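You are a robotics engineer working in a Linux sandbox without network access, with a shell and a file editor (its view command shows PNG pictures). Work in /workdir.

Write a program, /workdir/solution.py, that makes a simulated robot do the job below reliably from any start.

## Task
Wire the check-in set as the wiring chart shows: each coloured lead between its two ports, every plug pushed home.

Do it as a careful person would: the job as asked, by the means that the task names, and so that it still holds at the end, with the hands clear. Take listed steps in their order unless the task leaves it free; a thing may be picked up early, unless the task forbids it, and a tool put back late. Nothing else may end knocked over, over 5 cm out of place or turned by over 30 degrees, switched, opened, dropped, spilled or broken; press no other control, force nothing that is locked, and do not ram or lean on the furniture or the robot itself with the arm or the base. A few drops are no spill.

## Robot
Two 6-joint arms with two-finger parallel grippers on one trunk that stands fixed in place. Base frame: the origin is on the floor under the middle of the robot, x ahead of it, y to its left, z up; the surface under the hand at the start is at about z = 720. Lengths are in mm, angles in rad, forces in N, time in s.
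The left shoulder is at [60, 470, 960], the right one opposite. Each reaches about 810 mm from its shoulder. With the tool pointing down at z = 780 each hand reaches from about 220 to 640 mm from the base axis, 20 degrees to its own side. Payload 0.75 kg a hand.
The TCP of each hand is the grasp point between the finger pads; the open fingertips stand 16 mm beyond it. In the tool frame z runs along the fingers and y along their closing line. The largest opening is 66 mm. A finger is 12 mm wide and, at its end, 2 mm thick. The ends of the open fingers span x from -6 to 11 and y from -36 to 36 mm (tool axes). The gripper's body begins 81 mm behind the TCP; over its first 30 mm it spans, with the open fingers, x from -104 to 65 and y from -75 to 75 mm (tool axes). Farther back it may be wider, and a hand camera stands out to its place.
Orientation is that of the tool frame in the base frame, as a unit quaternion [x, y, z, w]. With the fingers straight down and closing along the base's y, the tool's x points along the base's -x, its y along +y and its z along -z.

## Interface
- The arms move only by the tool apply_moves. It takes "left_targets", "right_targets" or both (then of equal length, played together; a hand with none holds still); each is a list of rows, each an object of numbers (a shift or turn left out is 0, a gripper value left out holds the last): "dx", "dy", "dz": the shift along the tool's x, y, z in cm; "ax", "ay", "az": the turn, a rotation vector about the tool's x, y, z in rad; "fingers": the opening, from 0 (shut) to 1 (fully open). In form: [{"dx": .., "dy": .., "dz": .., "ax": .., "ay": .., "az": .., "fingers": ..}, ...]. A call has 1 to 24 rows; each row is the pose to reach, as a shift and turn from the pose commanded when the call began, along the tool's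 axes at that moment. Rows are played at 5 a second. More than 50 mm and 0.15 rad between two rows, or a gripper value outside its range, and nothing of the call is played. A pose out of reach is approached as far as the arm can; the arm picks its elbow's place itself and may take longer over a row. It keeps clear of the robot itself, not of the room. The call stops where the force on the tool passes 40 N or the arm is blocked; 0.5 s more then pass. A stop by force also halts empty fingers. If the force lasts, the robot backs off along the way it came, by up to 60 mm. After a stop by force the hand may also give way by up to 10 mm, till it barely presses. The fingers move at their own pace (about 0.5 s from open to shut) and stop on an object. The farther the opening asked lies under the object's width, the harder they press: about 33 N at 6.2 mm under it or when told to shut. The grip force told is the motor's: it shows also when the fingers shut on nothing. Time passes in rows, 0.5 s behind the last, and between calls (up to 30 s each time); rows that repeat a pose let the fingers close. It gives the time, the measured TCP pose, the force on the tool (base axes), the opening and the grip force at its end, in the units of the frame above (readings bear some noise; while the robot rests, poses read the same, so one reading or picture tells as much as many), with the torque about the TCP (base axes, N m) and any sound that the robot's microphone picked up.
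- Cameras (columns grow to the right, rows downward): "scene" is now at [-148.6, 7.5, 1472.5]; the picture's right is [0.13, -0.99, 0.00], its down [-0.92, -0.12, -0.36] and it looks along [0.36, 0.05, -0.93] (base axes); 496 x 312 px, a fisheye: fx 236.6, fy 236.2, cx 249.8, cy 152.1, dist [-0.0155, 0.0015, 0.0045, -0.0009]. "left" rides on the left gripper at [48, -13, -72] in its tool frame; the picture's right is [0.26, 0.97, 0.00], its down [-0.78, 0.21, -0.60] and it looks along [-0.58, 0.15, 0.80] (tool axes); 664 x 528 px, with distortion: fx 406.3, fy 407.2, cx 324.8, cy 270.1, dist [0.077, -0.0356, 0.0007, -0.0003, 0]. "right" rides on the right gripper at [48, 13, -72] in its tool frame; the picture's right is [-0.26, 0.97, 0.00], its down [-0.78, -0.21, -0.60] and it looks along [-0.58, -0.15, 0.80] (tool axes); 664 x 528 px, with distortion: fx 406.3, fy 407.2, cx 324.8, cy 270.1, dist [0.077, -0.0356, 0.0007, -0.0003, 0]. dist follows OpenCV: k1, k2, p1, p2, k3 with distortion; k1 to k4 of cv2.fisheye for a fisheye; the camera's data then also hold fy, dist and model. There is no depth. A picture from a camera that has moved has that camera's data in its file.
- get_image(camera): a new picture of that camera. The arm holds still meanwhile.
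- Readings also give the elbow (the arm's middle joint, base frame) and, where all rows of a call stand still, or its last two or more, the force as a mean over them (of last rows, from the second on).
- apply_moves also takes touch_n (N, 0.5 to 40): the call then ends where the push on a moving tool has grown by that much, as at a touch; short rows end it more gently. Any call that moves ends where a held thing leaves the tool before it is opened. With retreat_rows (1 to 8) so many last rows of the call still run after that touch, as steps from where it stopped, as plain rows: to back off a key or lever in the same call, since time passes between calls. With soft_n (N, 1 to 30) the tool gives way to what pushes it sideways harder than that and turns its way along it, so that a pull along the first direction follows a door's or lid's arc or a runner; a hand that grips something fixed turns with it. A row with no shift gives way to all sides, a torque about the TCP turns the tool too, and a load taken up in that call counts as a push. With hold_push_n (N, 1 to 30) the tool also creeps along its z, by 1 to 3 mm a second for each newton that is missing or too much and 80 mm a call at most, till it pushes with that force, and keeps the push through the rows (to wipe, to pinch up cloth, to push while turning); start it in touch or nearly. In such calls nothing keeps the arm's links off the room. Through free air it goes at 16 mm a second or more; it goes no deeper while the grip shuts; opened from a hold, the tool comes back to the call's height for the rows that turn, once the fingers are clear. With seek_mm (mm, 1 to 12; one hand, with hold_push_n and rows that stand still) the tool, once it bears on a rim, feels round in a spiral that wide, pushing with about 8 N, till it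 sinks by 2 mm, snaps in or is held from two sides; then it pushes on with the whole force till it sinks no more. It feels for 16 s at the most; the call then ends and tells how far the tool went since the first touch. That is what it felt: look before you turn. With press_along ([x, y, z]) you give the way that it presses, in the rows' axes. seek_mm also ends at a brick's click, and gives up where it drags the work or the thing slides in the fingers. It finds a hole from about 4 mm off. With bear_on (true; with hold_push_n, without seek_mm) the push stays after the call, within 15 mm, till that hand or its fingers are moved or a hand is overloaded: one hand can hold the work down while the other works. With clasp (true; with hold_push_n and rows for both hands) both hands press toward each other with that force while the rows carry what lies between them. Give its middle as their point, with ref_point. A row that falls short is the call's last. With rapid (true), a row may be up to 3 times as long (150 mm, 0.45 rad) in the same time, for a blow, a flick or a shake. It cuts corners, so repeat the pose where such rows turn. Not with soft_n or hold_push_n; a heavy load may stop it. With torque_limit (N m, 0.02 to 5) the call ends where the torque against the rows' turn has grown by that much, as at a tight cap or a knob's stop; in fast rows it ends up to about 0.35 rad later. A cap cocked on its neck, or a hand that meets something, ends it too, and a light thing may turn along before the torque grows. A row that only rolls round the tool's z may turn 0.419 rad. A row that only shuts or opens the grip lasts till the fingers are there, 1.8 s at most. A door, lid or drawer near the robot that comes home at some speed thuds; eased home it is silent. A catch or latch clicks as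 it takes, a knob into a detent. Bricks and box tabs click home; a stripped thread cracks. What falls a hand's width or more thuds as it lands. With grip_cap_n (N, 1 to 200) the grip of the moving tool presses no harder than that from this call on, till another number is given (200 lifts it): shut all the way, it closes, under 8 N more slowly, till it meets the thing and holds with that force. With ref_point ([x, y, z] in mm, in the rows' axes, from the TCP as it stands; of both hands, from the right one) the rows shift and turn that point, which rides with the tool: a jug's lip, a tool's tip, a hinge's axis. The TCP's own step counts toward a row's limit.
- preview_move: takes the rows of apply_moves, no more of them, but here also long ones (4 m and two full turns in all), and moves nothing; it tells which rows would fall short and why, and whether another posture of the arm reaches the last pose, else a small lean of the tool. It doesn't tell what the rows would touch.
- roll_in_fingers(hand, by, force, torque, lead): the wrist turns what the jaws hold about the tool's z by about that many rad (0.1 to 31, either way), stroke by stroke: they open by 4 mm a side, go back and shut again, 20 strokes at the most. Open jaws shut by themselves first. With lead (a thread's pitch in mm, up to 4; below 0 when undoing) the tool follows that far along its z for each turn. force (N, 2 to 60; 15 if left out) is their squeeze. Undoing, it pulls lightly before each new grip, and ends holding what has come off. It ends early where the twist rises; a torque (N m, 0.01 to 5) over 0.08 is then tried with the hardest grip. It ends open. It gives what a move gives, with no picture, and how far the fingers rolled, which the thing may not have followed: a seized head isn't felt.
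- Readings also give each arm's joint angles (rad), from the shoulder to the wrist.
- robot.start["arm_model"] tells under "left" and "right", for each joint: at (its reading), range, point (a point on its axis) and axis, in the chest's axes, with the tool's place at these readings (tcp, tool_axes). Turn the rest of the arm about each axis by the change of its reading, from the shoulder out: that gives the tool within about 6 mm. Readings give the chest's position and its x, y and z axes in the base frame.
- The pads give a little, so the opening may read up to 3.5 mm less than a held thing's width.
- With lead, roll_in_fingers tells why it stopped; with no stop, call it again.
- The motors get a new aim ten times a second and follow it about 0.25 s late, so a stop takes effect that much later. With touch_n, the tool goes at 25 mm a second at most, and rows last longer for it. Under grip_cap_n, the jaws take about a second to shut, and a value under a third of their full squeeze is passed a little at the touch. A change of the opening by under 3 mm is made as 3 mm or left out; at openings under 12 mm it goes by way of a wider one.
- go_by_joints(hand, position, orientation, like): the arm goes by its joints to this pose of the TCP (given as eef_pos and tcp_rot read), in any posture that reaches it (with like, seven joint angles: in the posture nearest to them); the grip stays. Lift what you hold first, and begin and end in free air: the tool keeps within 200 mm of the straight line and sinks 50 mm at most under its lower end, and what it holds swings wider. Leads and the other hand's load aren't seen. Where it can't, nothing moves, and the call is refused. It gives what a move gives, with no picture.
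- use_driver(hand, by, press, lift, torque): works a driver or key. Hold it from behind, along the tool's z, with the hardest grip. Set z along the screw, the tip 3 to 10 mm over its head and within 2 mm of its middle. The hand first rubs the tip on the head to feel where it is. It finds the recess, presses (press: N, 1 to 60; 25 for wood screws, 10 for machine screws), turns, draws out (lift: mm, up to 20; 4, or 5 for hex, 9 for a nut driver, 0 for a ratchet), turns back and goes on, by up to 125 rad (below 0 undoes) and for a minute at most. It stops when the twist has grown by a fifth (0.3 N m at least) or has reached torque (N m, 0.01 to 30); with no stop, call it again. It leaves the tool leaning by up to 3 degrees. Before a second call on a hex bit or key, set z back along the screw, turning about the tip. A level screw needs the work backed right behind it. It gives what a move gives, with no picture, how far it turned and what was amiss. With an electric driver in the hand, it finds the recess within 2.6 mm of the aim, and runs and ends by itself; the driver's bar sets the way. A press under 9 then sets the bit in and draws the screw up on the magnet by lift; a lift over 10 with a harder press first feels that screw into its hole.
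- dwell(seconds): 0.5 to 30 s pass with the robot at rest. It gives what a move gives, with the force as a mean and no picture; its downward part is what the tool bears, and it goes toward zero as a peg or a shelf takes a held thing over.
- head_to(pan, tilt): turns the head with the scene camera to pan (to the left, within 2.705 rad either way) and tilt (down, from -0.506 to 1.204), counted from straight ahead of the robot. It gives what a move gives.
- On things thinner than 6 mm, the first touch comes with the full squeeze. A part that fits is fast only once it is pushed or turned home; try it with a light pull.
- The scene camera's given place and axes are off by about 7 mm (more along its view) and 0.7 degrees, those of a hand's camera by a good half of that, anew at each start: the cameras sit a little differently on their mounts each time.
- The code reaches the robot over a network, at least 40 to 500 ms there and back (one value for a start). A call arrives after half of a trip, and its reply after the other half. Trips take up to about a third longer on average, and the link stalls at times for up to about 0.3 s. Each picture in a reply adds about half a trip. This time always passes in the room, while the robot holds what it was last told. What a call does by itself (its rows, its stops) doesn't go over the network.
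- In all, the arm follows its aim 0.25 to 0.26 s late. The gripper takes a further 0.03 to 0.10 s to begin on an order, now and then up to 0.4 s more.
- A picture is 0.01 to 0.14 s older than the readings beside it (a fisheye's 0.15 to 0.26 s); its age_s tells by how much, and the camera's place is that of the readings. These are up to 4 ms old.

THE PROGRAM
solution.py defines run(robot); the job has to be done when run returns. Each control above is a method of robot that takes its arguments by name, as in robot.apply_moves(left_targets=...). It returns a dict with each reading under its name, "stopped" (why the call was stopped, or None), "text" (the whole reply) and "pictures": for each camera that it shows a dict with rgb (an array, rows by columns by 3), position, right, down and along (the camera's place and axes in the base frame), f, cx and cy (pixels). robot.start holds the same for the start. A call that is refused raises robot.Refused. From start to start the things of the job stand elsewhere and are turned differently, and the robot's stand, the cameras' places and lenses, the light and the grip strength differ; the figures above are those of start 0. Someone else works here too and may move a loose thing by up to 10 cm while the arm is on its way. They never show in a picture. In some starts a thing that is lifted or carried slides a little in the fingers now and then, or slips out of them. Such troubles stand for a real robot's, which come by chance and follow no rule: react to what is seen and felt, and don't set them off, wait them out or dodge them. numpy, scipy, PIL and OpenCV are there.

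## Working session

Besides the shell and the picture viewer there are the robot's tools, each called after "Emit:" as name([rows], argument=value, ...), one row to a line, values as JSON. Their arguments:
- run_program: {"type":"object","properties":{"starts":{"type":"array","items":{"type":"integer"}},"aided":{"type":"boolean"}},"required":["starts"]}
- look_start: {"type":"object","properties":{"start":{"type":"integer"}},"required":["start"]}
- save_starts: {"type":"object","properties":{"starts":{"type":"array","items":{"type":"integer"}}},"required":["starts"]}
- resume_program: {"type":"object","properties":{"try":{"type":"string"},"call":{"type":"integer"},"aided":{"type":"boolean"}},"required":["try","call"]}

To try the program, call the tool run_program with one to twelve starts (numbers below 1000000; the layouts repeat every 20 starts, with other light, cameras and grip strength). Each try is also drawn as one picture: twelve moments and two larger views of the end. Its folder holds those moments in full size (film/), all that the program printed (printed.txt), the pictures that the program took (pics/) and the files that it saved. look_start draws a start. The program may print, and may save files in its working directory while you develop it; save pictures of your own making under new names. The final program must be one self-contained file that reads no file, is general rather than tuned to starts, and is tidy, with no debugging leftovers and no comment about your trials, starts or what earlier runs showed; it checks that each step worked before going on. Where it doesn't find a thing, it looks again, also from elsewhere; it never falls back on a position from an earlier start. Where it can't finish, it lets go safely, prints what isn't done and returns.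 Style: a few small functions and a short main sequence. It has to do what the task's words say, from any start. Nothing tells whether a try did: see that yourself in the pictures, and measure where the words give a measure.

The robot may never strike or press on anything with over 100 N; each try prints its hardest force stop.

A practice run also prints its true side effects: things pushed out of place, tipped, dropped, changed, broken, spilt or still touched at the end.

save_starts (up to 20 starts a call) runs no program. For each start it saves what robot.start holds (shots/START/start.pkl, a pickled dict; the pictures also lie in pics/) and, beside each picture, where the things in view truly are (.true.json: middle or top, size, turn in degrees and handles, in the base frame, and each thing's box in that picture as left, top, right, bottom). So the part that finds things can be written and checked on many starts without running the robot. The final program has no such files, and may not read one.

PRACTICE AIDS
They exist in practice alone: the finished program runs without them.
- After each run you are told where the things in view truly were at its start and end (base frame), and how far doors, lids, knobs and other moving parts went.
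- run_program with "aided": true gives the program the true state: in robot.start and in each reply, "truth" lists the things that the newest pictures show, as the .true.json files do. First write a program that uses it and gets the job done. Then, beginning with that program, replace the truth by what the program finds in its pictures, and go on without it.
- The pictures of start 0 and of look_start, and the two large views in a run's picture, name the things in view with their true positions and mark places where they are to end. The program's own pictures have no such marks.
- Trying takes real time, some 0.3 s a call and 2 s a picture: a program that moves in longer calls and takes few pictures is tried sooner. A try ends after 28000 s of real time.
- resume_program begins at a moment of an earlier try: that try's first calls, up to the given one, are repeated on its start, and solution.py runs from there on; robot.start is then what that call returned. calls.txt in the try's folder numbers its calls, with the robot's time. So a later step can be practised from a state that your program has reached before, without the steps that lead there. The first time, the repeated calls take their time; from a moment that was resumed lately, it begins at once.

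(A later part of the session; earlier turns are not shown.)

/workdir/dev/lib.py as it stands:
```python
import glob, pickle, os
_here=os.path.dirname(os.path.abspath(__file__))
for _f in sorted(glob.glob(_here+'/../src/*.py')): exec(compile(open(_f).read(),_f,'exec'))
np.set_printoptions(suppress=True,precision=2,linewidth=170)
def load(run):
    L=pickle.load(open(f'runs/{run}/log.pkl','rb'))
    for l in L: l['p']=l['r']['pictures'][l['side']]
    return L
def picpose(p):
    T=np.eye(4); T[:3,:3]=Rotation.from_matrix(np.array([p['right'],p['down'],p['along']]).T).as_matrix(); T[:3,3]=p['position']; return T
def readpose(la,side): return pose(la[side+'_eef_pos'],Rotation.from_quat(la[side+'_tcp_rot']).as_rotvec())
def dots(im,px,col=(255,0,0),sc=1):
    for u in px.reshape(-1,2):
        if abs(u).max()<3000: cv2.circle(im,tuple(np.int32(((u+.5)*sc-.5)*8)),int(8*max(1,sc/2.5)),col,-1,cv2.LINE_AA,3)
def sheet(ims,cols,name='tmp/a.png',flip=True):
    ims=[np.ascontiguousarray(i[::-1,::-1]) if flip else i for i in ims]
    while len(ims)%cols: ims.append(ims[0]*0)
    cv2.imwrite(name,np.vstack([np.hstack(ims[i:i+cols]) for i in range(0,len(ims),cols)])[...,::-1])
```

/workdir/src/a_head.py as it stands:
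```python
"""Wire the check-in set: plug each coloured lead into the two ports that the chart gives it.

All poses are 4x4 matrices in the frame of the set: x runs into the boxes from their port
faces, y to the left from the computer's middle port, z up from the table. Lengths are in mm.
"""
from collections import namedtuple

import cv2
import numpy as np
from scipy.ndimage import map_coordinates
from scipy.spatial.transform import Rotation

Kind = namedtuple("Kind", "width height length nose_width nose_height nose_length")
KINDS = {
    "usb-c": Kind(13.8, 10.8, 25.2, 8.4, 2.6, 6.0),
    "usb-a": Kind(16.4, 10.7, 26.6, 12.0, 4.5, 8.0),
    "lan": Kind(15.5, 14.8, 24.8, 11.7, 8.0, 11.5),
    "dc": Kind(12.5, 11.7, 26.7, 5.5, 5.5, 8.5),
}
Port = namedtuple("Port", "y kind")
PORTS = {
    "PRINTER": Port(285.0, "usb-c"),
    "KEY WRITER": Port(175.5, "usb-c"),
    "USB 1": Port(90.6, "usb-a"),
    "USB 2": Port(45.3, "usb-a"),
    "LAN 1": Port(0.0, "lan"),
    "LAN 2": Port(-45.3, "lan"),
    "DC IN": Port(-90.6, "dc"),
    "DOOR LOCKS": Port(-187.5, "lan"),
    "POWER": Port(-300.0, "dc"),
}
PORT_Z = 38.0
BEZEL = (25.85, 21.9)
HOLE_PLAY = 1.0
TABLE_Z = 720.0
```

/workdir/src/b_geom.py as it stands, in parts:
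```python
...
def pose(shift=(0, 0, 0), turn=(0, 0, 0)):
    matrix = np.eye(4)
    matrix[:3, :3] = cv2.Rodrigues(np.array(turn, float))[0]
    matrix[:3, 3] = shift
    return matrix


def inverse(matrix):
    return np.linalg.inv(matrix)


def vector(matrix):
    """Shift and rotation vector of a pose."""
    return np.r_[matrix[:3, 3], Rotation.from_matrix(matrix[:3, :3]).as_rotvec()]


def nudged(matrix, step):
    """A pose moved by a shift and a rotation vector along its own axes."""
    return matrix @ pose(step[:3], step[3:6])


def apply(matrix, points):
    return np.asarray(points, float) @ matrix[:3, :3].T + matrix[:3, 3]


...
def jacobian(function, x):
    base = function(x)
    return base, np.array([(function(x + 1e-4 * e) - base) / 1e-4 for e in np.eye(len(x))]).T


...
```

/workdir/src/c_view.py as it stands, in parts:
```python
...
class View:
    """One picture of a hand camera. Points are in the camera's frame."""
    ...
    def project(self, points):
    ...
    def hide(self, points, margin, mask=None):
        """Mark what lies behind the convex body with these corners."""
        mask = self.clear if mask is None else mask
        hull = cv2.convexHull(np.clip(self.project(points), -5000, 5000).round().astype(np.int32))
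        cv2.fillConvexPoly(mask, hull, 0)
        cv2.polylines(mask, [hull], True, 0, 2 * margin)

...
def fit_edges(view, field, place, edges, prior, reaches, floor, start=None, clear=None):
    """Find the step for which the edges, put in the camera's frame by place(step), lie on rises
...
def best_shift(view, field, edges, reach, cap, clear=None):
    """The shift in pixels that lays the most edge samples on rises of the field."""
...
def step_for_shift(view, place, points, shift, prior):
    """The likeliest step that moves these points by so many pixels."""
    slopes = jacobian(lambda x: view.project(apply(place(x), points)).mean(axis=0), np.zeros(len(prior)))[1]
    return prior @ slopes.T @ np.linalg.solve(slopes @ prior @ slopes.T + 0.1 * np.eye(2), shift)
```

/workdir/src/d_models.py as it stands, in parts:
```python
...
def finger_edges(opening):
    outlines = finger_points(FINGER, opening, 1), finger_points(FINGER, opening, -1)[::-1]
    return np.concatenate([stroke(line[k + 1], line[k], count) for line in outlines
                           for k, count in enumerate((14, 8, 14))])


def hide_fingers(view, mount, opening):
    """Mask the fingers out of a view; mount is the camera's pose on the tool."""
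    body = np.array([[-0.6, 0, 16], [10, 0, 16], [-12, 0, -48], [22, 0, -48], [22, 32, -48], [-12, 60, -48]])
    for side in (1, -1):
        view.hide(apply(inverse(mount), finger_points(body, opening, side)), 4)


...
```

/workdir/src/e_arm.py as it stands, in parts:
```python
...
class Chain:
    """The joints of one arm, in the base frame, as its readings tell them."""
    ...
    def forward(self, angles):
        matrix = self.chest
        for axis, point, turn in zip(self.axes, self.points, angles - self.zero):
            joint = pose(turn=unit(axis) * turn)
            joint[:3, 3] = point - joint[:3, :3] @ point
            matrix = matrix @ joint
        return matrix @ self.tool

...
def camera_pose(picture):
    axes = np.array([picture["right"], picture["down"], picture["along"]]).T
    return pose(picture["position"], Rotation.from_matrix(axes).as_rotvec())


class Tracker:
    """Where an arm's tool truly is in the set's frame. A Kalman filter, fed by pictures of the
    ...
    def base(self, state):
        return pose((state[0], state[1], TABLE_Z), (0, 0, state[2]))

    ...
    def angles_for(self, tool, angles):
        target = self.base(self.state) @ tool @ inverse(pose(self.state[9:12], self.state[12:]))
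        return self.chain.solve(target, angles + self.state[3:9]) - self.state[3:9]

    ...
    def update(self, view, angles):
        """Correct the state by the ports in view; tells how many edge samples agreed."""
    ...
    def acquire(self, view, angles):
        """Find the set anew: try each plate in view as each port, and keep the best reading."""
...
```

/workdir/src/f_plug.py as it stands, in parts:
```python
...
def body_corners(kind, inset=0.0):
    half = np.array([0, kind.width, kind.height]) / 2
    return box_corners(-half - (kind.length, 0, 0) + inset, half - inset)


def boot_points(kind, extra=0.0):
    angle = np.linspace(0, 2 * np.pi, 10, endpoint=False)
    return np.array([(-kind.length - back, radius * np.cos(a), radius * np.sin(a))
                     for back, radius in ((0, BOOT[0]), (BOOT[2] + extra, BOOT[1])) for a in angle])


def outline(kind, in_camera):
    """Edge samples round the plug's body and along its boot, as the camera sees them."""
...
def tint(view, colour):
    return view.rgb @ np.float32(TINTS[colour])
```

```bash
cd /workdir && cat > src/g_hand.py <<'EOF'


class Arm:
    """One arm with its camera. The joints stick: each trails its aim by a lag that depends on
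    the way it last moved, so the aims are led by these lags, which are learnt on the way."""

    def __init__(self, robot, side):
        self.robot, self.side = robot, side
        self.chain = Chain(robot.start, side)
        self.read(robot.start)
        self.aim = self.angles.copy()
        self.lag = np.c_[np.zeros(6), STICKING].astype(float)  # per joint: the middle and half the width
        self.lag_spread = np.array([np.diag([0.01, 0.3 * width]) ** 2 for width in STICKING])
        given = inverse(self.chain.forward(self.angles)) @ camera_pose(robot.start["pictures"][side])
        self.tracker = Tracker(self.chain, given)

    def read(self, reply):
        angles = np.array(reply[f"{self.side}_joint angles"], float)[self.chain.used]
        place, slopes = jacobian(lambda a: self.chain.forward(a)[:3, 3], angles)
        self.angles = angles + np.linalg.pinv(slopes) @ (reply[f"{self.side}_eef_pos"] - place)
        self.opening = reply[f"{self.side}_width"]
        self.force = np.array(reply[f"{self.side}_contact_force"], float)
        self.stopped = reply.get("stopped")

    @property
    def tool(self):
        return self.tracker.tool(self.angles)

    @property
    def camera(self):
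        return self.tool @ self.tracker.mount

    def play(self, aims, opening=None, **options):
        """Send joint aims as rows; tells whether all were played."""
        for first in range(0, len(aims), 24):
            origin = inverse(self.chain.forward(self.aim))
            rows = []
            for aim in aims[first:first + 24]:
                step = vector(origin @ self.chain.forward(aim)) * [0.1, 0.1, 0.1, 1, 1, 1]
                rows.append(dict(zip(("dx", "dy", "dz", "ax", "ay", "az"), step.tolist())))
                if opening is not None:
                    rows[-1]["fingers"] = min(1.0, opening / 66)
            self.read(self.robot.apply_moves(**{f"{self.side}_targets": rows}, **options))
            self.aim = aim
            if self.stopped:
                self.lose_aim()
                return False
        return True

    def lose_aim(self):
        self.aim = self.angles + self.lag[:, 0]
        self.lag_spread[:, 0, 0] += 0.02 ** 2

    def lead(self, path):
        """Aims that draw the joints along a path of angles, and the way each joint moves last."""
        aims, aim, at, way = [], self.aim, self.angles, np.zeros(6)
        middle, half = self.lag.T
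        for angles in path:
            moves = abs(angles - at) > 0.0006
            way = np.where(moves, np.sign(angles - at), way)
            at = np.where(moves, angles, at)
            aim = np.where(moves, at + middle + way * half, np.clip(aim, at + middle - half, at + middle + half))
            aims.append(aim)
        return aims, way

    def learn_lag(self, before, way):
        for k in np.flatnonzero(way * (self.angles - before) > 0.001):
            travel = abs(self.angles - before).max()
            spread = self.lag_spread[k] + np.diag([0.0005 + 0.02 * travel, 0.0002 + 0.004 * travel]) ** 2
            slope = np.array([1, way[k]])
            gain = spread @ slope / (slope @ spread @ slope + 0.001 ** 2)
            self.lag[k] += gain * (self.aim[k] - self.angles[k] - self.lag[k] @ slope)
            self.lag[k, 1] = np.clip(self.lag[k, 1], 0.3 * STICKING[k], 2 * STICKING[k])
            self.lag_spread[k] = spread - np.outer(gain, slope @ spread)

    def path(self, goals, pace):
        """Joint angles along straight lines through the goals."""
        path, tool = [self.angles], self.tool
        for goal in goals:
            step = vector(inverse(tool) @ goal)
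            count = int(max(np.linalg.norm(step[:3]) / pace, np.linalg.norm(step[3:]) / 0.08)) + 1
            for k in range(count):
                path.append(self.tracker.angles_for(nudged(tool, step * (k + 1) / count), path[-1]))
            tool = goal
        return path[1:]

    def move(self, *goals, opening=None, pace=25, free=True):
        before = self.angles
        aims, way = self.lead(self.path(goals, pace))
        done = self.play(aims + aims[-1:], opening)
        if done and free:
            self.learn_lag(before, way)
        return done

    def settle(self, goal, within=0.7, rounds=4):
        """Move to the goal, and correct until the readings are there."""
        for _ in range(rounds):
            miss = vector(inverse(self.tool) @ goal)
            if np.linalg.norm(miss[:3]) < within and np.linalg.norm(miss[3:]) < 0.01:
                return True
            if not self.move(goal):
                break
        return False

    def grip(self, opening):
        self.play([self.aim] * 4, opening)

    def picture(self):
        return View(self.robot.get_image(camera=self.side)["pictures"][self.side])

    def calibrate(self):
        """Find the camera's true pose on the tool from the outline of the open fingers."""
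        view = self.picture()
        field, edges, given = view.rgb.max(axis=2), finger_edges(self.opening), self.tracker.mount
        prior = np.diag(np.r_[4, 4, 7, [0.004] * 3] ** 2)

        def place(step):
            return inverse(nudged(given, step))

        shift = best_shift(view, field, apply(inverse(given), edges), 45, 6)
        start = step_for_shift(view, place, edges[:, 0], shift, prior)
        fit = fit_edges(view, field, place, lambda _: edges, prior, (25, 16, 8, 4, 2), 4, start)
        if fit.matched.mean() > 0.6:
            self.tracker.mount = nudged(given, fit.step)
        return fit.matched.mean() > 0.6
EOF
cat >> src/a_head.py <<'EOF'
STICKING = np.array([5, 14, 12, 4, 5, 7]) / 1000  # rad that each joint's aim runs ahead before it follows
EOF
cat >> src/b_geom.py <<'EOF'


def hand_pose(position, yaw=0.0, pitch=0.0):
    """The tool with its fingers down, leaning forward by pitch and turned by yaw."""
    return pose(position, (0, 0, yaw)) @ pose(turn=(0, np.pi - pitch, 0))
EOF
cat > dev/build.py <<'EOF'
import sys,glob
s=''.join(open(f).read() for f in sorted(glob.glob('/workdir/src/*.py')))
for t in sys.argv[1:]: s+='\n\n'+open(t).read()
open('/workdir/solution.py','w').write(s); print(len(s.splitlines()),'lines')
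EOF
cat > dev/e1.py <<'EOF'
import pickle
np.set_printoptions(suppress=True,precision=1,linewidth=170)
LOG=[]
def dots(im,px,col=(255,0,0),sc=1):
    for u in px.reshape(-1,2):
        if abs(u).max()<3000: cv2.circle(im,tuple(np.int32(((u+.5)*sc-.5)*8)),int(8*max(1,sc/2.5)),col,-1,cv2.LINE_AA,3)
def deg(M):
    v=vector(M); return np.r_[v[:3],np.degrees(v[3:])]
def look(arm,tag,kind=None,plug=None,held=None):
    r=arm.robot.get_image(camera=arm.side); view=View(r['pictures'][arm.side])
    hide_fingers(view,arm.tracker.mount,arm.opening)
    keep=view.clear.copy()
    if held is not None:
        view.hide(apply(inverse(arm.tracker.mount)@held,np.r_[body_corners(kind,-2),boot_points(kind,30),[[kind.nose_length,6,4],[kind.nose_length,-6,4]]]),4)
    t0=arm.tool
    n=arm.tracker.update(view,arm.angles) if arm.tracker.last is not None else arm.tracker.acquire(view,arm.angles)
    view.clear=keep
    LOG.append(dict(tag=tag,side=arm.side,p=r['pictures'][arm.side],truth=r.get('truth'),tool=arm.tool,mount=arm.tracker.mount,opening=arm.opening,held=held,plug=plug,angles=arm.angles,aim=arm.aim,force=arm.force,state=arm.tracker.state))
    print('look',len(LOG)-1,tag,n,'shift',arm.tool[:3,3]-t0[:3,3])
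    return view,r.get('truth')
def fit_plug(view,colour,kind,c,prior,reach=45):
    f=tint(view,colour); place=lambda x: nudged(c,x)
    E=outline(kind,c); sh=best_shift(view,f,apply(c,E),reach,8)
    return fit_edges(view,f,place,lambda m:outline(kind,m),prior,(10,6,4,2),3,step_for_shift(view,place,E[:,0],sh,prior))
PITCH=np.radians(28)
def grasp_pose(plug,kind,up=0):
    yaw=np.arctan2(plug[1,0],plug[0,0]); T=hand_pose((0,0,0),yaw,PITCH)
    spot=apply(plug,(-kind.length+7.0,0,0)); spot[2]=1.5+up
    T[:3,3]=spot-T[:3,:3]@[10,0,16]
    return T
def report(arm,tag,goal=None):
    print(tag,'miss',None if goal is None else np.r_[arm.tool[:3,3]-goal[:3,3],deg(arm.tool@inverse(goal))[3:]],'aim-q',(arm.aim-arm.angles)*1e3,'F',arm.force,'w',arm.opening,arm.stopped)
def fetch(arm,colour,kn,truth):
    kind=KINDS[kn]
    t=[t for t in truth if t['name']==colour+' plug' and int(t['size'][0])=={'usb-c':14,'usb-a':17,'lan':16,'dc':13}[kn]][0]
    plug=inverse(arm.tracker.base(arm.tracker.state))@pose(t['centre'],(0,0,np.radians(t['yaw']+90)))@pose((t['size'][2]/2-kind.nose_length,0,0)); plug[2,3]=kind.height/2
    for up,sp in ((45,8),(18,3)):
        g=grasp_pose(plug,kind,up); arm.move(g,opening=34); report(arm,'pre',g)
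        view,_=look(arm,'pre',kind,plug)
        fit=fit_plug(view,colour,kind,inverse(arm.camera)@plug,np.diag(np.r_[sp,sp,.7,.01,.01,.1]**2))
        plug=nudged(plug,fit.step); print('  plug',deg(plug),fit.step[:3],fit.matched.sum(),fit.seen.sum()); LOG[-1]['plug']=plug
    g=grasp_pose(plug,kind); arm.move(g,pace=6); report(arm,'down',g)
    arm.settle(g,1.0,2); report(arm,'down',g)
    view,_=look(arm,'down',kind,plug)
    fit=fit_plug(view,colour,kind,inverse(arm.camera)@plug,np.diag(np.r_[2,2,.7,.01,.01,.05]**2),15)
    plug=nudged(plug,fit.step); print('  plug',deg(plug),fit.step[:3],fit.matched.sum(),fit.seen.sum()); LOG[-1]['plug']=plug
    held=inverse(arm.tool)@plug; print('held0',deg(hand_pose((0,0,0),0,PITCH)@held))
    arm.grip(0); report(arm,'shut',g)
    look(arm,'shut',kind,held=held)
    arm.move(pose((0,0,35))@g,pace=10); report(arm,'lift')
    H=hand_pose((0,0,0),0,PITCH); v=vector(H@held); held=inverse(H)@pose((v[0],0,v[2]),(0,v[4],0))
    return refit(arm,colour,kind,held,'lift')
def refit(arm,colour,kind,held,tag):
    view,_=look(arm,tag,kind,held=held)
    fit=fit_plug(view,colour,kind,inverse(arm.tracker.mount)@held,np.diag(np.r_[1.5,.5,1.0,.01,.04,.015]**2),12)
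    held=nudged(held,fit.step); print('  held',deg(hand_pose((0,0,0),0,PITCH)@held),fit.matched.sum(),fit.seen.sum()); LOG[-1]['held']=held
    return held
def prepare(robot,side,y):
    arm=Arm(robot,side); B=inverse(arm.tracker.base(arm.tracker.state))
    arm.move(B@hand_pose((340,y,830)),opening=66); print('cal',arm.calibrate())
    arm.move(B@hand_pose((330,y,860),0,.35)); view,truth=look(arm,'acq')
    return arm,truth
def run(robot):
  try:
    R=Arm(robot,'right'); B=inverse(R.tracker.base(R.tracker.state)); R.move(B@hand_pose((350,-380,1000)))
    arm,truth=prepare(robot,'left',40)
    colour,kn,port='orange','usb-a','USB 2'; kind=KINDS[kn]
    held=fetch(arm,colour,kn,truth+robot.start['truth'])
    def at(x,dy=0,dz=0): return pose((x-kind.nose_length,PORTS[port].y+dy,PORT_Z+dz))@inverse(held)
    def nose(): 
        v=deg(arm.tool@held@pose((kind.nose_length,0,0))); v[1]-=PORTS[port].y; v[2]-=PORT_Z; return v
    for x in (-25,-10,-4):
        arm.move(at(x)); report(arm,'appr',at(x)); held=refit(arm,colour,kind,held,'appr'); print('  nose',nose())
        arm.settle(at(x),.6); report(arm,'settled',at(x))
    held=refit(arm,colour,kind,held,'appr'); print('  nose',nose())
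    goals=[at(x) for x in (-2,0,2,4,6,8,11,14,18,22,26)]
    aims,way=arm.lead(arm.path(goals,50))
    for a in aims:
        arm.play([a,a]); report(arm,'push'); held=refit(arm,colour,kind,held,'push'); print('  nose',nose())
        if arm.stopped: break
    arm.grip(34); look(arm,'open')
    arm.move(pose((-10,0,50))@arm.tool); look(arm,'end')
  finally:
    pickle.dump(LOG,open('log.pkl','wb'))
EOF
python3 dev/build.py dev/e1.py
```

```text
651 lines
```

Emit:
run_program(starts=[0], aided=true)

```text
start 0: the program ran to its end; ended at 48 s after 58 calls; force stops 1, the hardest at 40 N; side effects: none; picture: runs/006_start0/film.png
truly, at the start (base frame, mm): green lead middle [372.0, 82.0, 723.0]; green plug middle [468.0, 168.0, 725.0], turned -78.0 degrees; green plug middle [494.0, 39.0, 725.0], turned -79.0 degrees; orange lead middle [368.0, 39.0, 724.0]; orange plug middle [481.0, 92.0, 725.0], turned -94.0 degrees; orange plug middle [474.0, -39.0, 725.0], turned -97.0 degrees; blue lead middle [345.0, -146.0, 723.0]; blue plug middle [454.0, -73.0, 727.0], turned -85.0 degrees; blue plug middle [462.0, -205.0, 727.0], turned -88.0 degrees; red lead middle [339.0, -161.0, 724.0]; red plug middle [479.0, -156.0, 726.0], turned -113.0 degrees; red plug middle [398.0, -264.0, 726.0], turned -111.0 degrees; short rail middle [375.0, 397.0, 728.0], turned 0.0 degrees
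truly, at the end (base frame, mm): green lead middle [372.0, 82.0, 723.0]; green plug middle [494.0, 39.0, 725.0], turned -79.0 degrees; orange lead middle [386.0, 41.0, 730.0]; orange plug middle [481.0, 92.0, 725.0], turned -95.0 degrees; orange plug middle [509.0, -5.0, 757.0], turned -88.0 degrees; blue lead middle [345.0, -146.0, 723.0]; blue plug middle [462.0, -205.0, 727.0], turned -88.0 degrees; red lead middle [339.0, -161.0, 724.0]; red plug middle [479.0, -156.0, 726.0], turned -113.0 degrees; red plug middle [398.0, -264.0, 726.0], turned -111.0 degrees; wiring chart middle [778.0, -108.0, 853.0], turned -93.0 degrees; short rail middle [375.0, 397.0, 728.0], turned 0.0 degrees
-0.    0.4  -0.5] 18 18
  nose [-6.7 -1.4 -0.6  0.1 -0.1 -0.3]
settled miss [-1.5  1.9 -5.2  0.3  0.1 -0.4] aim-q [-5.3  2.1  6.5 -6.2 -1.   2.5] F [ 4.3 -4.6  2. ] w 15.8 None
look 9 appr 15 shift [0.1 0.  0.1]
  held [ 19.6  -0.4 -12.5  -0.    0.4  -0.4] 17 18
  nose [-5.5  1.9 -5.   0.3  0.1 -0.2]
push miss None aim-q [-7.7  2.8 -1.  -0.3 -5.4 -1.4] F [-12.9  16.8   3.7] w 15.8 None
look 10 push 18 shift [-0.4  0.2 -0.1]
  held [ 19.5  -0.4 -12.5  -0.    0.6  -0.5] 18 18
  nose [-4.3  1.2 -1.   0.5  0.4 -0.2]
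push miss None aim-q [-8.8  0.3  6.1 -3.7 -9.7  2. ] F [-13.4  17.1   3.6] w 15.8 None
look 11 push 21 shift [ 0.2 -0.1  0. ]
  held [ 19.4  -0.5 -12.4  -0.1   0.7  -0.5] 18 18
  nose [-2.7  0.  -0.7  0.5  0.5 -0.3]
push miss None aim-q [-11.1   2.7   2.4  -4.1 -10.7   1.4] F [-14.   17.5   3.9] w 15.8 None
look 12 push 22 shift [-0.1 -0.1 -0.1]
  held [ 19.3  -0.5 -11.3  -0.   -1.7  -0.4] 17 17
  nose [-2.4 -0.6  0.9  0.6 -1.8 -0.3]
push miss None aim-q [-13.2   4.2   0.1  -5.3 -13.    1.8] F [-14.8  17.9   5. ] w 15.8 None
look 13 push 22 shift [ 0.1 -0.   0. ]
  held [ 19.2  -0.5 -11.2   0.   -2.1  -0.5] 18 18
  nose [-2.  -0.9  1.1  0.7 -2.1 -0.5]
push miss None aim-q [-15.5   3.6   2.6  -7.9 -21.5   0. ] F [-18.1  21.3   6.5] w 15.8 None
look 14 push 22 shift [-0.2 -0.1 -0. ]
  held [ 19.1  -0.5 -11.1   0.   -2.1  -0.3] 17 18
  nose [-2.1 -1.   1.1  0.8 -1.9 -0.1]
push miss None aim-q [-18.   -3.1  14.8 -12.1 -33.1   2.2] F [-20.7  23.    8.2] w 15.8 None
look 15 push 18 shift [-0.   0.4 -0. ]
  held [ 18.9  -0.2 -10.3   0.   -3.4   0.5] 18 19
  nose [-2.  -1.   0.9  1.1 -3.   0.8]
push miss None aim-q [-20.7   0.8   5.  -10.9 -33.5  -0.2] F [-23.5  24.2   9.2] w 15.8 None
look 16 push 16 shift [-0.2 -0.3  0.1]
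  held [18.7  0.  -9.7  0.  -4.9  1. ] 17 18
  nose [-1.7 -0.7  1.   1.3 -4.3  1.2]
push miss None aim-q [-24.1  -3.9  11.3 -13.6 -44.4   1.1] F [-26.5  27.2  10.7] w 15.8 None
look 17 push 13 shift [ 0.2  0.2 -0. ]
  held [18.4  0.1 -8.7  0.  -7.3  1.4] 18 18
  nose [-1.4 -0.7  0.7  1.7 -6.4  1.6]
push miss None aim-q [ -0.7 -17.   16.9  -5.2  -4.3   0.6] F [ 6.1 -8.8  0.9] w 15.8 stopped in row 2 (left hand): the force on the tool passed its limit at 40 N (the readings are from after the stop); the commanded pose is now the measured one
look 18 push 12 shift [-0.1  0.3 -0.1]
  held [18.3  0.1 -8.3 -0.  -8.   1.4] 18 18
  nose [-1.7 -0.6  0.9  1.9 -6.7  1.8]
look 19 open 32 shift [ 0.1 -0.2 -0.2]
look 20 end 160 shift [ 0.4  0.2 -0.4]
```

```bash
cd /workdir && head -32 runs/006_start0/printed.txt; cat > dev/vlog.py <<'EOF'
import sys; sys.path.insert(0,'dev')
from lib import *
# vlog.py run kind cols scale size idx...
L=pickle.load(open(f'runs/{sys.argv[1]}/log.pkl','rb')); kind=KINDS[sys.argv[2]]; cols=int(sys.argv[3]); sc=float(sys.argv[4]); sz=int(sys.argv[5])
ims=[]
for i in map(int,sys.argv[6:]):
    l=L[i]; v=View(l['p']); cam=l['tool']@l['mount']
    im=cv2.resize(l['p']['rgb'],None,fx=sc,fy=sc,interpolation=cv2.INTER_CUBIC)
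    near=apply(inverse(cam),SET_EDGES[:,0]); dots(im,v.project(near[near[:,2]>30]),(255,0,255),sc)
    dots(im,v.project(apply(inverse(l['mount']),finger_edges(l['opening'])[:,0])),(0,255,255),sc)
    c=inverse(l['mount'])@l['held'] if l['held'] is not None else inverse(cam)@l['plug'] if l['plug'] is not None else None
    if c is not None:
        dots(im,v.project(apply(c,outline(kind,c)[:,0])),(255,255,0),sc)
    if sz:
        u=v.project(apply(inverse(l['mount']),[0,0,14])); im=cv2.getRectSubPix(im,(int(sz*sc),int(sz*sc)),tuple(u*sc))
    im=np.ascontiguousarray(im[::-1,::-1]); cv2.putText(im,f"{i} {l['tag']}",(5,18),0,.6,(0,255,255),2); ims.append(im)
sheet(ims,cols,flip=False)
EOF
python3 dev/vlog.py 006_start0 usb-a 4 1.4 340 1 2 3 4 5 6 8 10 12 16 19 20
```

```text
cal True
look 0 acq True shift [-19.6 -14.8  -2.9]
pre miss [ 0.1 -1.4  2.7  0.4  0.3 -0.2] aim-q [ -3.9  -7.5  21.8  -3.9 -19.2   7.3] F [-9.6 15.1  3. ] w 33.8 None
look 1 pre 85 shift [-2.8  2.3 -0.4]
  plug [-42.6   8.8   5.1   0.   -0.   -7.1] [-18.2  -1.2  -0.2] 37 37
pre miss [-4.   0.6 -6.9  0.3  0.6 -0. ] aim-q [  2.7 -34.   29.1  -7.  -20.3  13.6] F [ 12.7 -20.6  -6.8] w 33.8 None
look 2 pre 69 shift [-0.4 -0.4  0.6]
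  plug [-43.2   8.8   4.8   0.1  -0.3  -7. ] [-0.6 -0.1 -0.3] 55 56
down miss [-1.2 -1.5  1.5 -0.2  0.2  0. ] aim-q [ -6.   -7.2  25.1 -12.5 -24.6  15.2] F [-10.7  16.5   3.9] w 33.8 None
down miss [-0.2  0.2 -1.8 -0.1 -0.1  0. ] aim-q [-6.3 -7.4 13.   5.5 -5.4 -2.9] F [ 4.  -8.1 -1.1] w 33.8 None
look 3 down 72 shift [-0.4  0.2 -0.8]
  plug [-43.1   8.9   4.4   0.1  -0.3  -7. ] [ 0.1  0.1 -0.5] 50 54
held0 [ 18.9  -0.2 -13.4   0.3  -0.1  -0.1]
shut miss [-1.8  1.3 -4.  -0.   0.4 -0. ] aim-q [-5.5 -7.6 11.4 -3.7 -8.7  4.1] F [-1.6  3.1  1.2] w 15.8 None
look 4 shut 0 shift [ 0.1 -0.  -0. ]
lift miss None aim-q [ -5.1 -33.4  16.9  -7.2 -17.2   7.9] F [-1.2 -0.5 -4.8] w 15.8 None
look 5 lift 0 shift [ 0.3 -0.1 -0.1]
  held [ 20.1  -0.3 -12.7   0.    0.1  -0.5] 18 18
appr miss [ 2.   0.7 -0.3 -0.4 -0.1  0.1] aim-q [ -1.6 -31.9  23.   -9.  -13.2  10. ] F [ 10.6 -17.1  -6.4] w 15.8 None
look 6 appr 21 shift [-0.3  0.1  0.1]
  held [ 20.   -0.4 -12.7   0.1  -0.1  -0.7] 18 18
  nose [-23.4   0.6  -0.1  -0.3  -0.2  -0.1]
settled miss [-0.2 -1.6  1.7 -0.4 -0.2 -0.1] aim-q [-3.7 -1.2  5.  -0.8 -1.6 -1.3] F [ 1.5 -1.8  0. ] w 15.8 None
appr miss [-0.2  0.3  2.4 -0.5 -0.  -0. ] aim-q [-0.9  6.9 -8.3 -4.1  2.9 -0.2] F [-11.9  15.4   3.6] w 15.8 None
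look 7 appr 27 shift [0.1 0.2 0.1]
  held [ 19.8  -0.4 -12.6   0.    0.2  -0.5] 18 18
  nose [-10.3   0.4   2.5  -0.5   0.2  -0. ]
settled miss [ 0.  -0.5  0.3 -0.  -0.1 -0.1] aim-q [-1.8  1.5  6.2 -6.5 -6.1  6.5] F [-8.6 12.4  3.7] w 15.8 None
appr miss [-2.4 -1.1 -0.6  0.1 -0.2 -0.3] aim-q [-6.6  4.8 -3.6  3.  -2.4 -5.8] F [-11.8  15.9   3.5] w 15.8 None
look 8 appr 20 shift [-0.2 -0.2 -0.1]
  held [ 19.7  -0.4 -12.6  -0.    0.4  -0.5] 18 18
  nose [-6.7 -1.4 -0.6  0.1 -0.1 -0.3]
```

View /workdir/tmp/a.png

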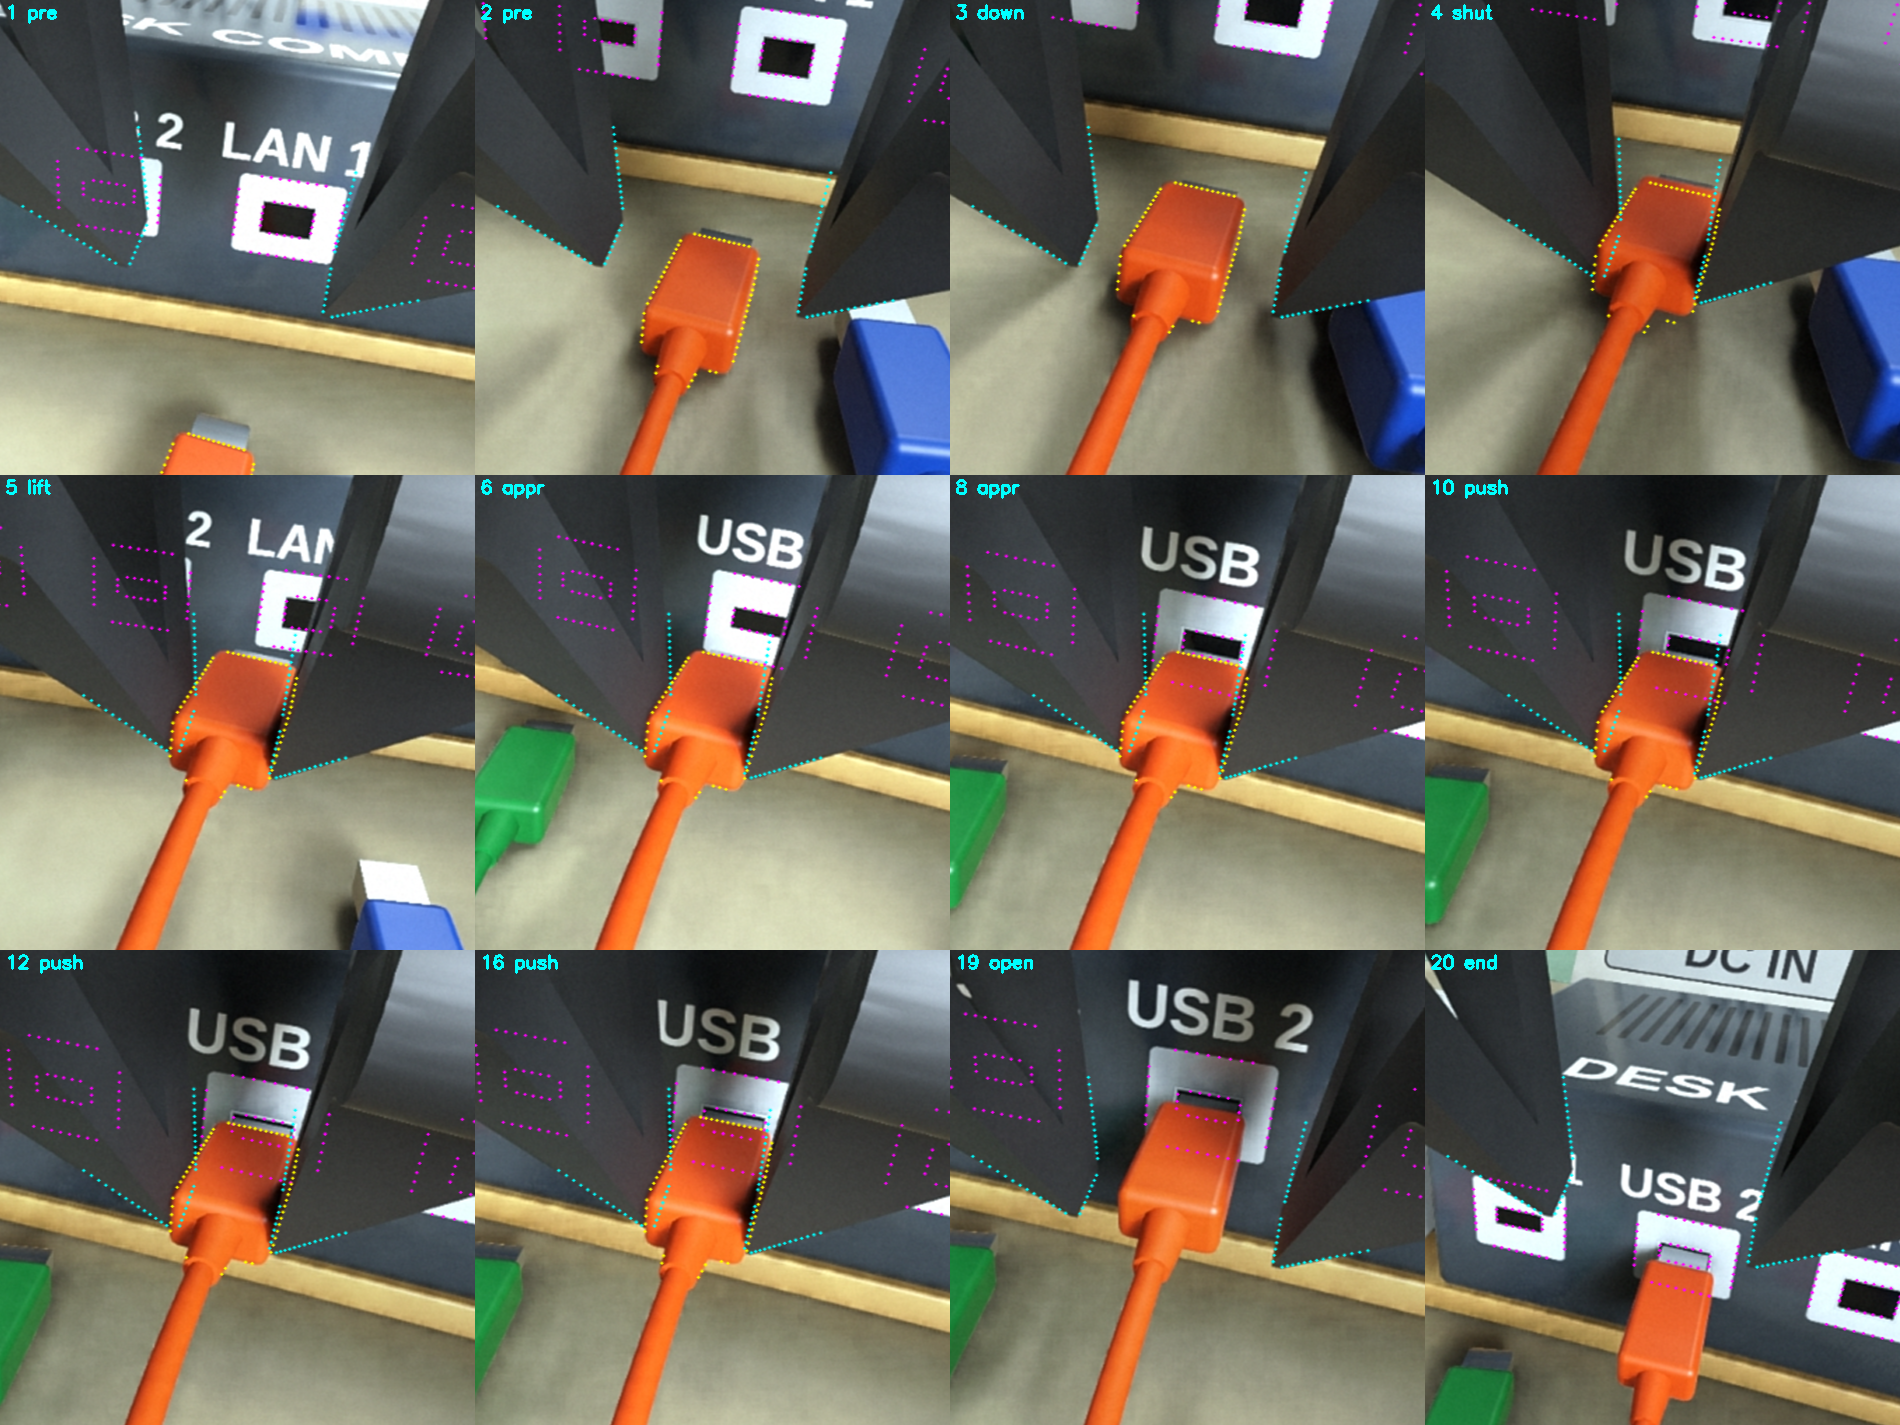

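```bash
cd /workdir && cat > dev/common.py <<'EOF'
import pickle
np.set_printoptions(suppress=True,precision=1,linewidth=190)
LOG=[]; CALLS=[]
_play=Arm.play
def play(self,aims,opening=None,**o):
    q0=self.angles.copy(); a0=self.aim.copy(); rd=self.read; box=[]
    def read(r): box.append(r); rd(r)
    self.read=read
    ok=_play(self,aims,opening,**o); del self.read
    CALLS.append(dict(side=self.side,q0=q0,a0=a0,aims=np.array(aims),q=self.angles.copy(),lag=self.lag.copy(),o=o,opening=opening,text=box[-1]['text'],force=self.force,n=len(LOG)))
    self.text=box[-1]['text']; self.reply=box[-1]
    return ok
Arm.play=play
EOF
python3 - <<'EOF'
s=open('/workdir/dev/e1.py').read()
a=s.index('def dots'); b=s.index('def run(robot)')
open('/workdir/dev/common.py','a').write(s[a:b]+'''
def dump():
    pickle.dump(LOG,open('log.pkl','wb')); pickle.dump(CALLS,open('calls.pkl','wb'))
''')
EOF
cat > dev/e2.py <<'EOF'
def run(robot):
  try:
    R=Arm(robot,'right'); B=inverse(R.tracker.base(R.tracker.state)); R.move(B@hand_pose((350,-380,1000)))
    arm,truth=prepare(robot,'left',40)
    colour,kn,port='orange','usb-a','USB 2'; kind=KINDS[kn]
    held=fetch(arm,colour,kn,truth+robot.start['truth'])
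    def at(x,dy=0,dz=0): return pose((x-kind.nose_length,PORTS[port].y+dy,PORT_Z+dz))@inverse(held)
    def nose(): 
        v=deg(arm.tool@held@pose((kind.nose_length,0,0))); v[1]-=PORTS[port].y; v[2]-=PORT_Z; return v
    for x in (-25,-10,-6):
        arm.move(at(x)); report(arm,'appr',at(x)); held=refit(arm,colour,kind,held,'appr'); print('  nose',nose())
        arm.settle(at(x),.6,8); report(arm,'settled',at(x))
    held=refit(arm,colour,kind,held,'appr'); print('  nose',nose())
    for k in range(4):
        arm.play([arm.aim]*3); report(arm,'wait')
    along=(arm.tool[:3,:3].T@[1,0,0]).tolist()
    for f in (5,10,15,20,25,30):
        arm.play([arm.aim]*10,hold_push_n=f,press_along=along); report(arm,'push'); print(arm.text.split('\n')[0],[l for l in arm.text.split('\n') if not l.startswith(('left_','right','chest','head','time'))]); held=refit(arm,colour,kind,held,'push'); print('  nose',nose())
        if arm.stopped: break
    arm.lose_aim()
    arm.grip(34); look(arm,'open')
    arm.move(pose((-10,0,50))@arm.tool); look(arm,'end')
  finally:
    dump()
EOF
python3 dev/build.py dev/common.py dev/e2.py
cat > dev/vcalls.py <<'EOF'
import sys,pickle,numpy as np
np.set_printoptions(suppress=True,precision=0,linewidth=220,formatter={'float':lambda x:f'{x:5.0f}'})
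C=pickle.load(open(f'runs/{sys.argv[1]}/calls.pkl','rb'))
for i,c in list(enumerate(C))[int(sys.argv[2]):int(sys.argv[3])]:
    print(f"{i:3d}",c['side'][0],f"{len(c['aims']):2d}",'da',(c['aims'][-1]-c['a0'])*1e3,'dq',(c['q']-c['q0'])*1e3,'lag',(c['aims'][-1]-c['q'])*1e3,'F',c['force'],c['opening'],c['o'].get('hold_push_n',''))
EOF
```

```text
668 lines
```

Emit:
run_program(starts=[0], aided=true)

```text
start 0: the program ran to its end; ended at 50 s after 50 calls; force stops 1, the hardest at 40 N; side effects: none; picture: runs/007_start0/film.png
truly, at the start (base frame, mm): green lead middle [372.0, 82.0, 723.0]; green plug middle [468.0, 168.0, 725.0], turned -78.0 degrees; green plug middle [494.0, 39.0, 725.0], turned -79.0 degrees; orange lead middle [368.0, 39.0, 724.0]; orange plug middle [481.0, 92.0, 725.0], turned -94.0 degrees; orange plug middle [474.0, -39.0, 725.0], turned -97.0 degrees; blue lead middle [345.0, -146.0, 723.0]; blue plug middle [454.0, -73.0, 727.0], turned -85.0 degrees; blue plug middle [462.0, -205.0, 727.0], turned -88.0 degrees; red lead middle [339.0, -161.0, 724.0]; red plug middle [479.0, -156.0, 726.0], turned -113.0 degrees; red plug middle [398.0, -264.0, 726.0], turned -111.0 degrees; short rail middle [375.0, 397.0, 728.0], turned 0.0 degrees
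truly, at the end (base frame, mm): green lead middle [372.0, 82.0, 723.0]; green plug middle [494.0, 39.0, 725.0], turned -79.0 degrees; orange lead middle [383.0, 29.0, 724.0]; orange plug middle [481.0, 92.0, 725.0], turned -96.0 degrees; orange plug middle [504.0, -32.0, 725.0], turned -90.0 degrees; blue lead middle [345.0, -146.0, 723.0]; blue plug middle [462.0, -205.0, 727.0], turned -88.0 degrees; red lead middle [339.0, -161.0, 724.0]; red plug middle [479.0, -156.0, 726.0], turned -113.0 degrees; red plug middle [398.0, -264.0, 726.0], turned -111.0 degrees; wiring chart middle [778.0, -108.0, 853.0], turned -93.0 degrees; short rail middle [375.0, 397.0, 728.0], turned 0.0 degrees
  -0.1]
settled miss [ 0.1 -0.3 -0.1  0.3 -0.   0. ] aim-q [  5.8  -4.2  15.9  -5.1 -18.6   9.2] F [-9.8 15.8  2.9] w 15.8 None
appr miss [-1.4 -2.8  0.3  0.  -0.1 -0.4] aim-q [ -7.1  -5.7  19.3  -4.3 -18.9   4.8] F [-5.1  7.6  2.5] w 15.8 None
look 8 appr 34 shift [ 0.4 -0.2 -0.1]
  held [ 18.5  -0.1 -16.3   0.1   0.2  -0.1] 21 22
  nose [-6.9 -3.2  0.1 -0.   0.  -0.5]
settled miss [ 0.1 -0.6  0.1 -0.1 -0.1 -0.2] aim-q [ -5.7 -31.7  20.3  -4.6 -10.1   3.2] F [ 11.8 -19.2  -6.1] w 15.8 None
look 9 appr 29 shift [-0.5  0.3 -0.1]
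  held [ 18.5  -0.2 -16.2   0.1   0.2  -0.1] 22 22
  nose [-6.4 -0.4  0.2 -0.  -0.2 -0.2]
wait miss None aim-q [ -5.5 -31.1  20.2  -4.6 -10.5   3.2] F [ 11.1 -17.9  -5.2] w 15.8 None
wait miss None aim-q [ -5.2 -30.5  19.7  -4.6 -10.4   3.2] F [ 11.6 -16.1  -5.3] w 15.8 None
wait miss None aim-q [ -5.2 -29.2  18.1  -4.5 -10.6   3.2] F [ 10.8 -16.3  -6. ] w 15.8 None
wait miss None aim-q [ -5.1 -28.8  18.   -4.5 -10.9   3.2] F [  9.6 -15.4  -4.9] w 15.8 None
push miss None aim-q [ -1.9 -50.4  98.3 -37.7 -52.4  51.2] F [-18.1  20.    2.9] w 15.8 None
time_s: 41.5 ["left joints allow a turn about the tool's z of: [4.189, -1.92]"]
look 10 push 76 shift [ 0.1 -0.2  0.2]
  held [ 18.3  -0.3 -16.1   0.1   0.2  -0.3] 22 22
  nose [-2.6 -8.1 11.  -0.6  0.4 -1. ]
push miss None aim-q [  -6.3 -116.   226.9  -68.5 -114.4   96.2] F [-24.3  21.8   2.9] w 15.8 None
time_s: 44.3 ["left joints allow a turn about the tool's z of: [4.014, -1.92]"]
look 11 push 76 shift [-0.1  0.1 -0.1]
  held [ 18.1  -0.3 -16.    0.    0.5  -0.3] 21 21
  nose [ -2.8 -18.    8.1  -0.6   1.5  -1.6]
push miss None aim-q [ -0.3 -17.9  17.2  -6.5 -10.5   6.6] F [  8.6 -11.2  -0.3] w 15.8 stopped in row 7 (left hand): the force on the tool passed its limit at 40 N (the readings are from after the stop); the commanded pose is now the measured one
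time_s: 46.3 ['left hand out of reach, approached as far as the arm can: row 6 (row 6: joint 2 at its end (1 is at the shoulder); short by 0.0 mm and 0.0 rad)', "left joints allow a turn about the tool's z of: [4.014, -1.92]", 'stops so far: 1, the hardest at 40 N', 'stopped in row 7 (left hand): the force on the tool passed its limit at 40 N (the readings are from after the stop); the commanded pose is now the measured one']
look 12 push 67 shift [ 0.1  0.6 -0.3]
  held [ 18.1  -0.2 -16.    0.    0.6  -0.2] 20 21
  nose [ -3.7 -25.1   5.2  -0.5   2.6  -2.3]
look 13 open 72 shift [0.  0.  0.2]
look 14 end 194 shift [ 0.2 -0.1 -0.8]
```

```bash
cd /workdir && python3 dev/vcalls.py 007_start0 0 60
```

```text
  0 r  9 da [ -408  -288   564     2  -305  -407] dq [ -405  -283   558     8  -305  -405] lag [   -3    -5     6    -6    -0    -2] F [    7     4     2] None 
  1 l  8 da [   47   208   231     0  -440    51] dq [   39   202   217     2  -435    44] lag [    8     6    15    -2    -5     7] F [    1     1     3] 66 
  2 l  6 da [  142  -183   208  -387  -175   335] dq [  144  -157   213  -391  -178   340] lag [    6   -20    10     2    -2     2] F [    6   -12    -3] None 
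  3 l  9 da [ -143   617  -865   -56    51  -295] dq [ -133   608  -885   -46    76  -298] lag [   -3   -11    30    -7   -27     5] F [   -8    12     3] 34 
  4 l  3 da [   31   -39   148   -31  -115    87] dq [   25   -18   153   -31  -124    79] lag [    3   -32    25    -8   -17    12] F [   13   -20    -7] 34 
  5 l  4 da [  -11    61   -33   -16   -14    10] dq [   -1    30   -18   -17   -19    13] lag [   -7    -1    10    -6   -12     9] F [  -10    16     4] None 
  6 l  2 da [   -2     9   -12     0     9    -9] dq [   -2     8    -9    -4     9    -0] lag [   -7    -0     7    -3   -12    -1] F [  -11    16     5] None 
  7 l  4 da [    0     0     0     0     0     0] dq [   -1     1    -2     0    -2    -0] lag [   -6    -1     9    -3   -10    -1] F [   -7    11     3] 0 
  8 l  5 da [    0   -99    40    22    45   -25] dq [   -1   -70    33    23    43   -27] lag [   -5   -31    15    -4    -8     1] F [    4    -7    -5] None 
  9 l  3 da [  -33   -75   146   -61   -38   148] dq [  -35   -76   143   -61   -37   148] lag [   -4   -30    18    -4    -9     1] F [    8   -13    -5] None 
 10 l  2 da [   12    33   -20     8    13   -14] dq [    2     2    -5     5    10    -7] lag [    6     1     3    -0    -6    -6] F [  -10    16     3] None 
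 11 l  2 da [    1    -0     0     1    -4    -1] dq [    1     1    -3    -0    -3    -2] lag [    5    -1     6     0    -7    -5] F [   -5    10     3] None 
 12 l  2 da [    0     0    15    -0     4     0] dq [    0    -0    10     0     1    -0] lag [    5    -0    11     0    -4    -5] F [    2    -2     0] None 
 13 l  2 da [  -10     0   -17     0     0     0] dq [   -0    -0   -10     2     7    -7] lag [   -5    -0     5    -2   -11     2] F [  -10    13     2] None 
 14 l  2 da [  -22    42   -82    17    26   -46] dq [  -25    40   -82    21    25   -45] lag [   -2     2     5    -6    -9     2] F [  -12    16     3] None 
 15 l  2 da [   10     3    -4     0     2     8] dq [    2     9   -15    -1    11     0] lag [    6    -4    16    -5   -19     9] F [  -10    16     3] None 
 16 l  2 da [  -15     9   -18     6     1   -18] dq [   -2    10   -22     6     1   -14] lag [   -7    -6    19    -4   -19     5] F [   -5     8     2] None 
 17 l  2 da [   -2   -35    20    -7    -3    14] dq [   -4    -9    20    -2   -15     5] lag [   -5   -32    19    -9    -7    14] F [   14   -19    -6] None 
 18 l  2 da [    0    30   -11    -2     9     4] dq [   -0    -1    -1    -3    15     9] lag [   -5    -1     9    -8   -13     9] F [  -11    17     3] None 
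 19 l  2 da [   10     0    -0     4    -5   -10] dq [    0     3    -5     0     2    -0] lag [    5    -4    14    -4   -20    -1] F [   -8    13     3] None 
 20 l  2 da [    0     0     0     0     0    -0] dq [    0     0    -0    -0    -0    -0] lag [    5    -4    14    -4   -19    -1] F [   -9    12     2] None 
 21 l  2 da [   -0     0     0     0     0    -0] dq [    0     0    -1    -0    -0     0] lag [    5    -5    15    -4   -19    -1] F [   -8    11     4] None 
 22 l  2 da [   -0   -28     7     0    -0    -0] dq [    0    -0    -1     1     0    -2] lag [    4   -32    24    -5   -19     1] F [    3    -4    -4] None 
 23 l  2 da [    0     0    -0     0     0    -1] dq [    0     0    -1    -1     2    -0] lag [    4   -32    25    -4   -21     0] F [    5    -7    -4] None 
 24 l  2 da [  -10    -0     0    -1    -0     0] dq [   -0    -1     5    -0   -11    -3] lag [   -6   -32    20    -5   -10     3] F [   12   -19    -6] None 
 25 l  3 da [    0     0     0     0     0     0] dq [   -0    -1     0    -0     0     0] lag [   -5   -31    20    -5   -11     3] F [   11   -18    -5] None 
 26 l  3 da [    0     0     0     0     0     0] dq [   -0    -1     1     0    -0    -0] lag [   -5   -31    20    -5   -10     3] F [   12   -16    -5] None 
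 27 l  3 da [    0     0     0     0     0     0] dq [   -0    -1     2    -0     0     0] lag [   -5   -29    18    -5   -11     3] F [   11   -16    -6] None 
 28 l  3 da [    0     0     0     0     0     0] dq [   -0    -0     0    -0     0     0] lag [   -5   -29    18    -4   -11     3] F [   10   -15    -5] None 
 29 l 10 da [    0     0     0     0     0     0] dq [   -3    22   -80    33    41   -48] lag [   -2   -50    98   -38   -52    51] F [  -18    20     3] None 5
 30 l 10 da [    0     0     0     0     0     0] dq [    4    66  -129    31    62   -45] lag [   -6  -116   227   -68  -114    96] F [  -24    22     3] None 10
 31 l 10 da [    0     0     0     0     0     0] dq [    3    58  -115    30    53   -45] lag [   -9  -174   341   -99  -168   141] F [    9   -11    -0] None 15
 32 l  4 da [    0     0     0     0     0     0] dq [   -0    -1     2     2     3     0] lag [   -0   -17    16    -8   -13     7] F [   -2     3    -0] 34 
 33 l  4 da [   19  -135    79     7    53    -9] dq [   13  -120    81    -2    46     1] lag [    5   -32    13     1    -7    -3] F [    8   -11    -3] None 
```

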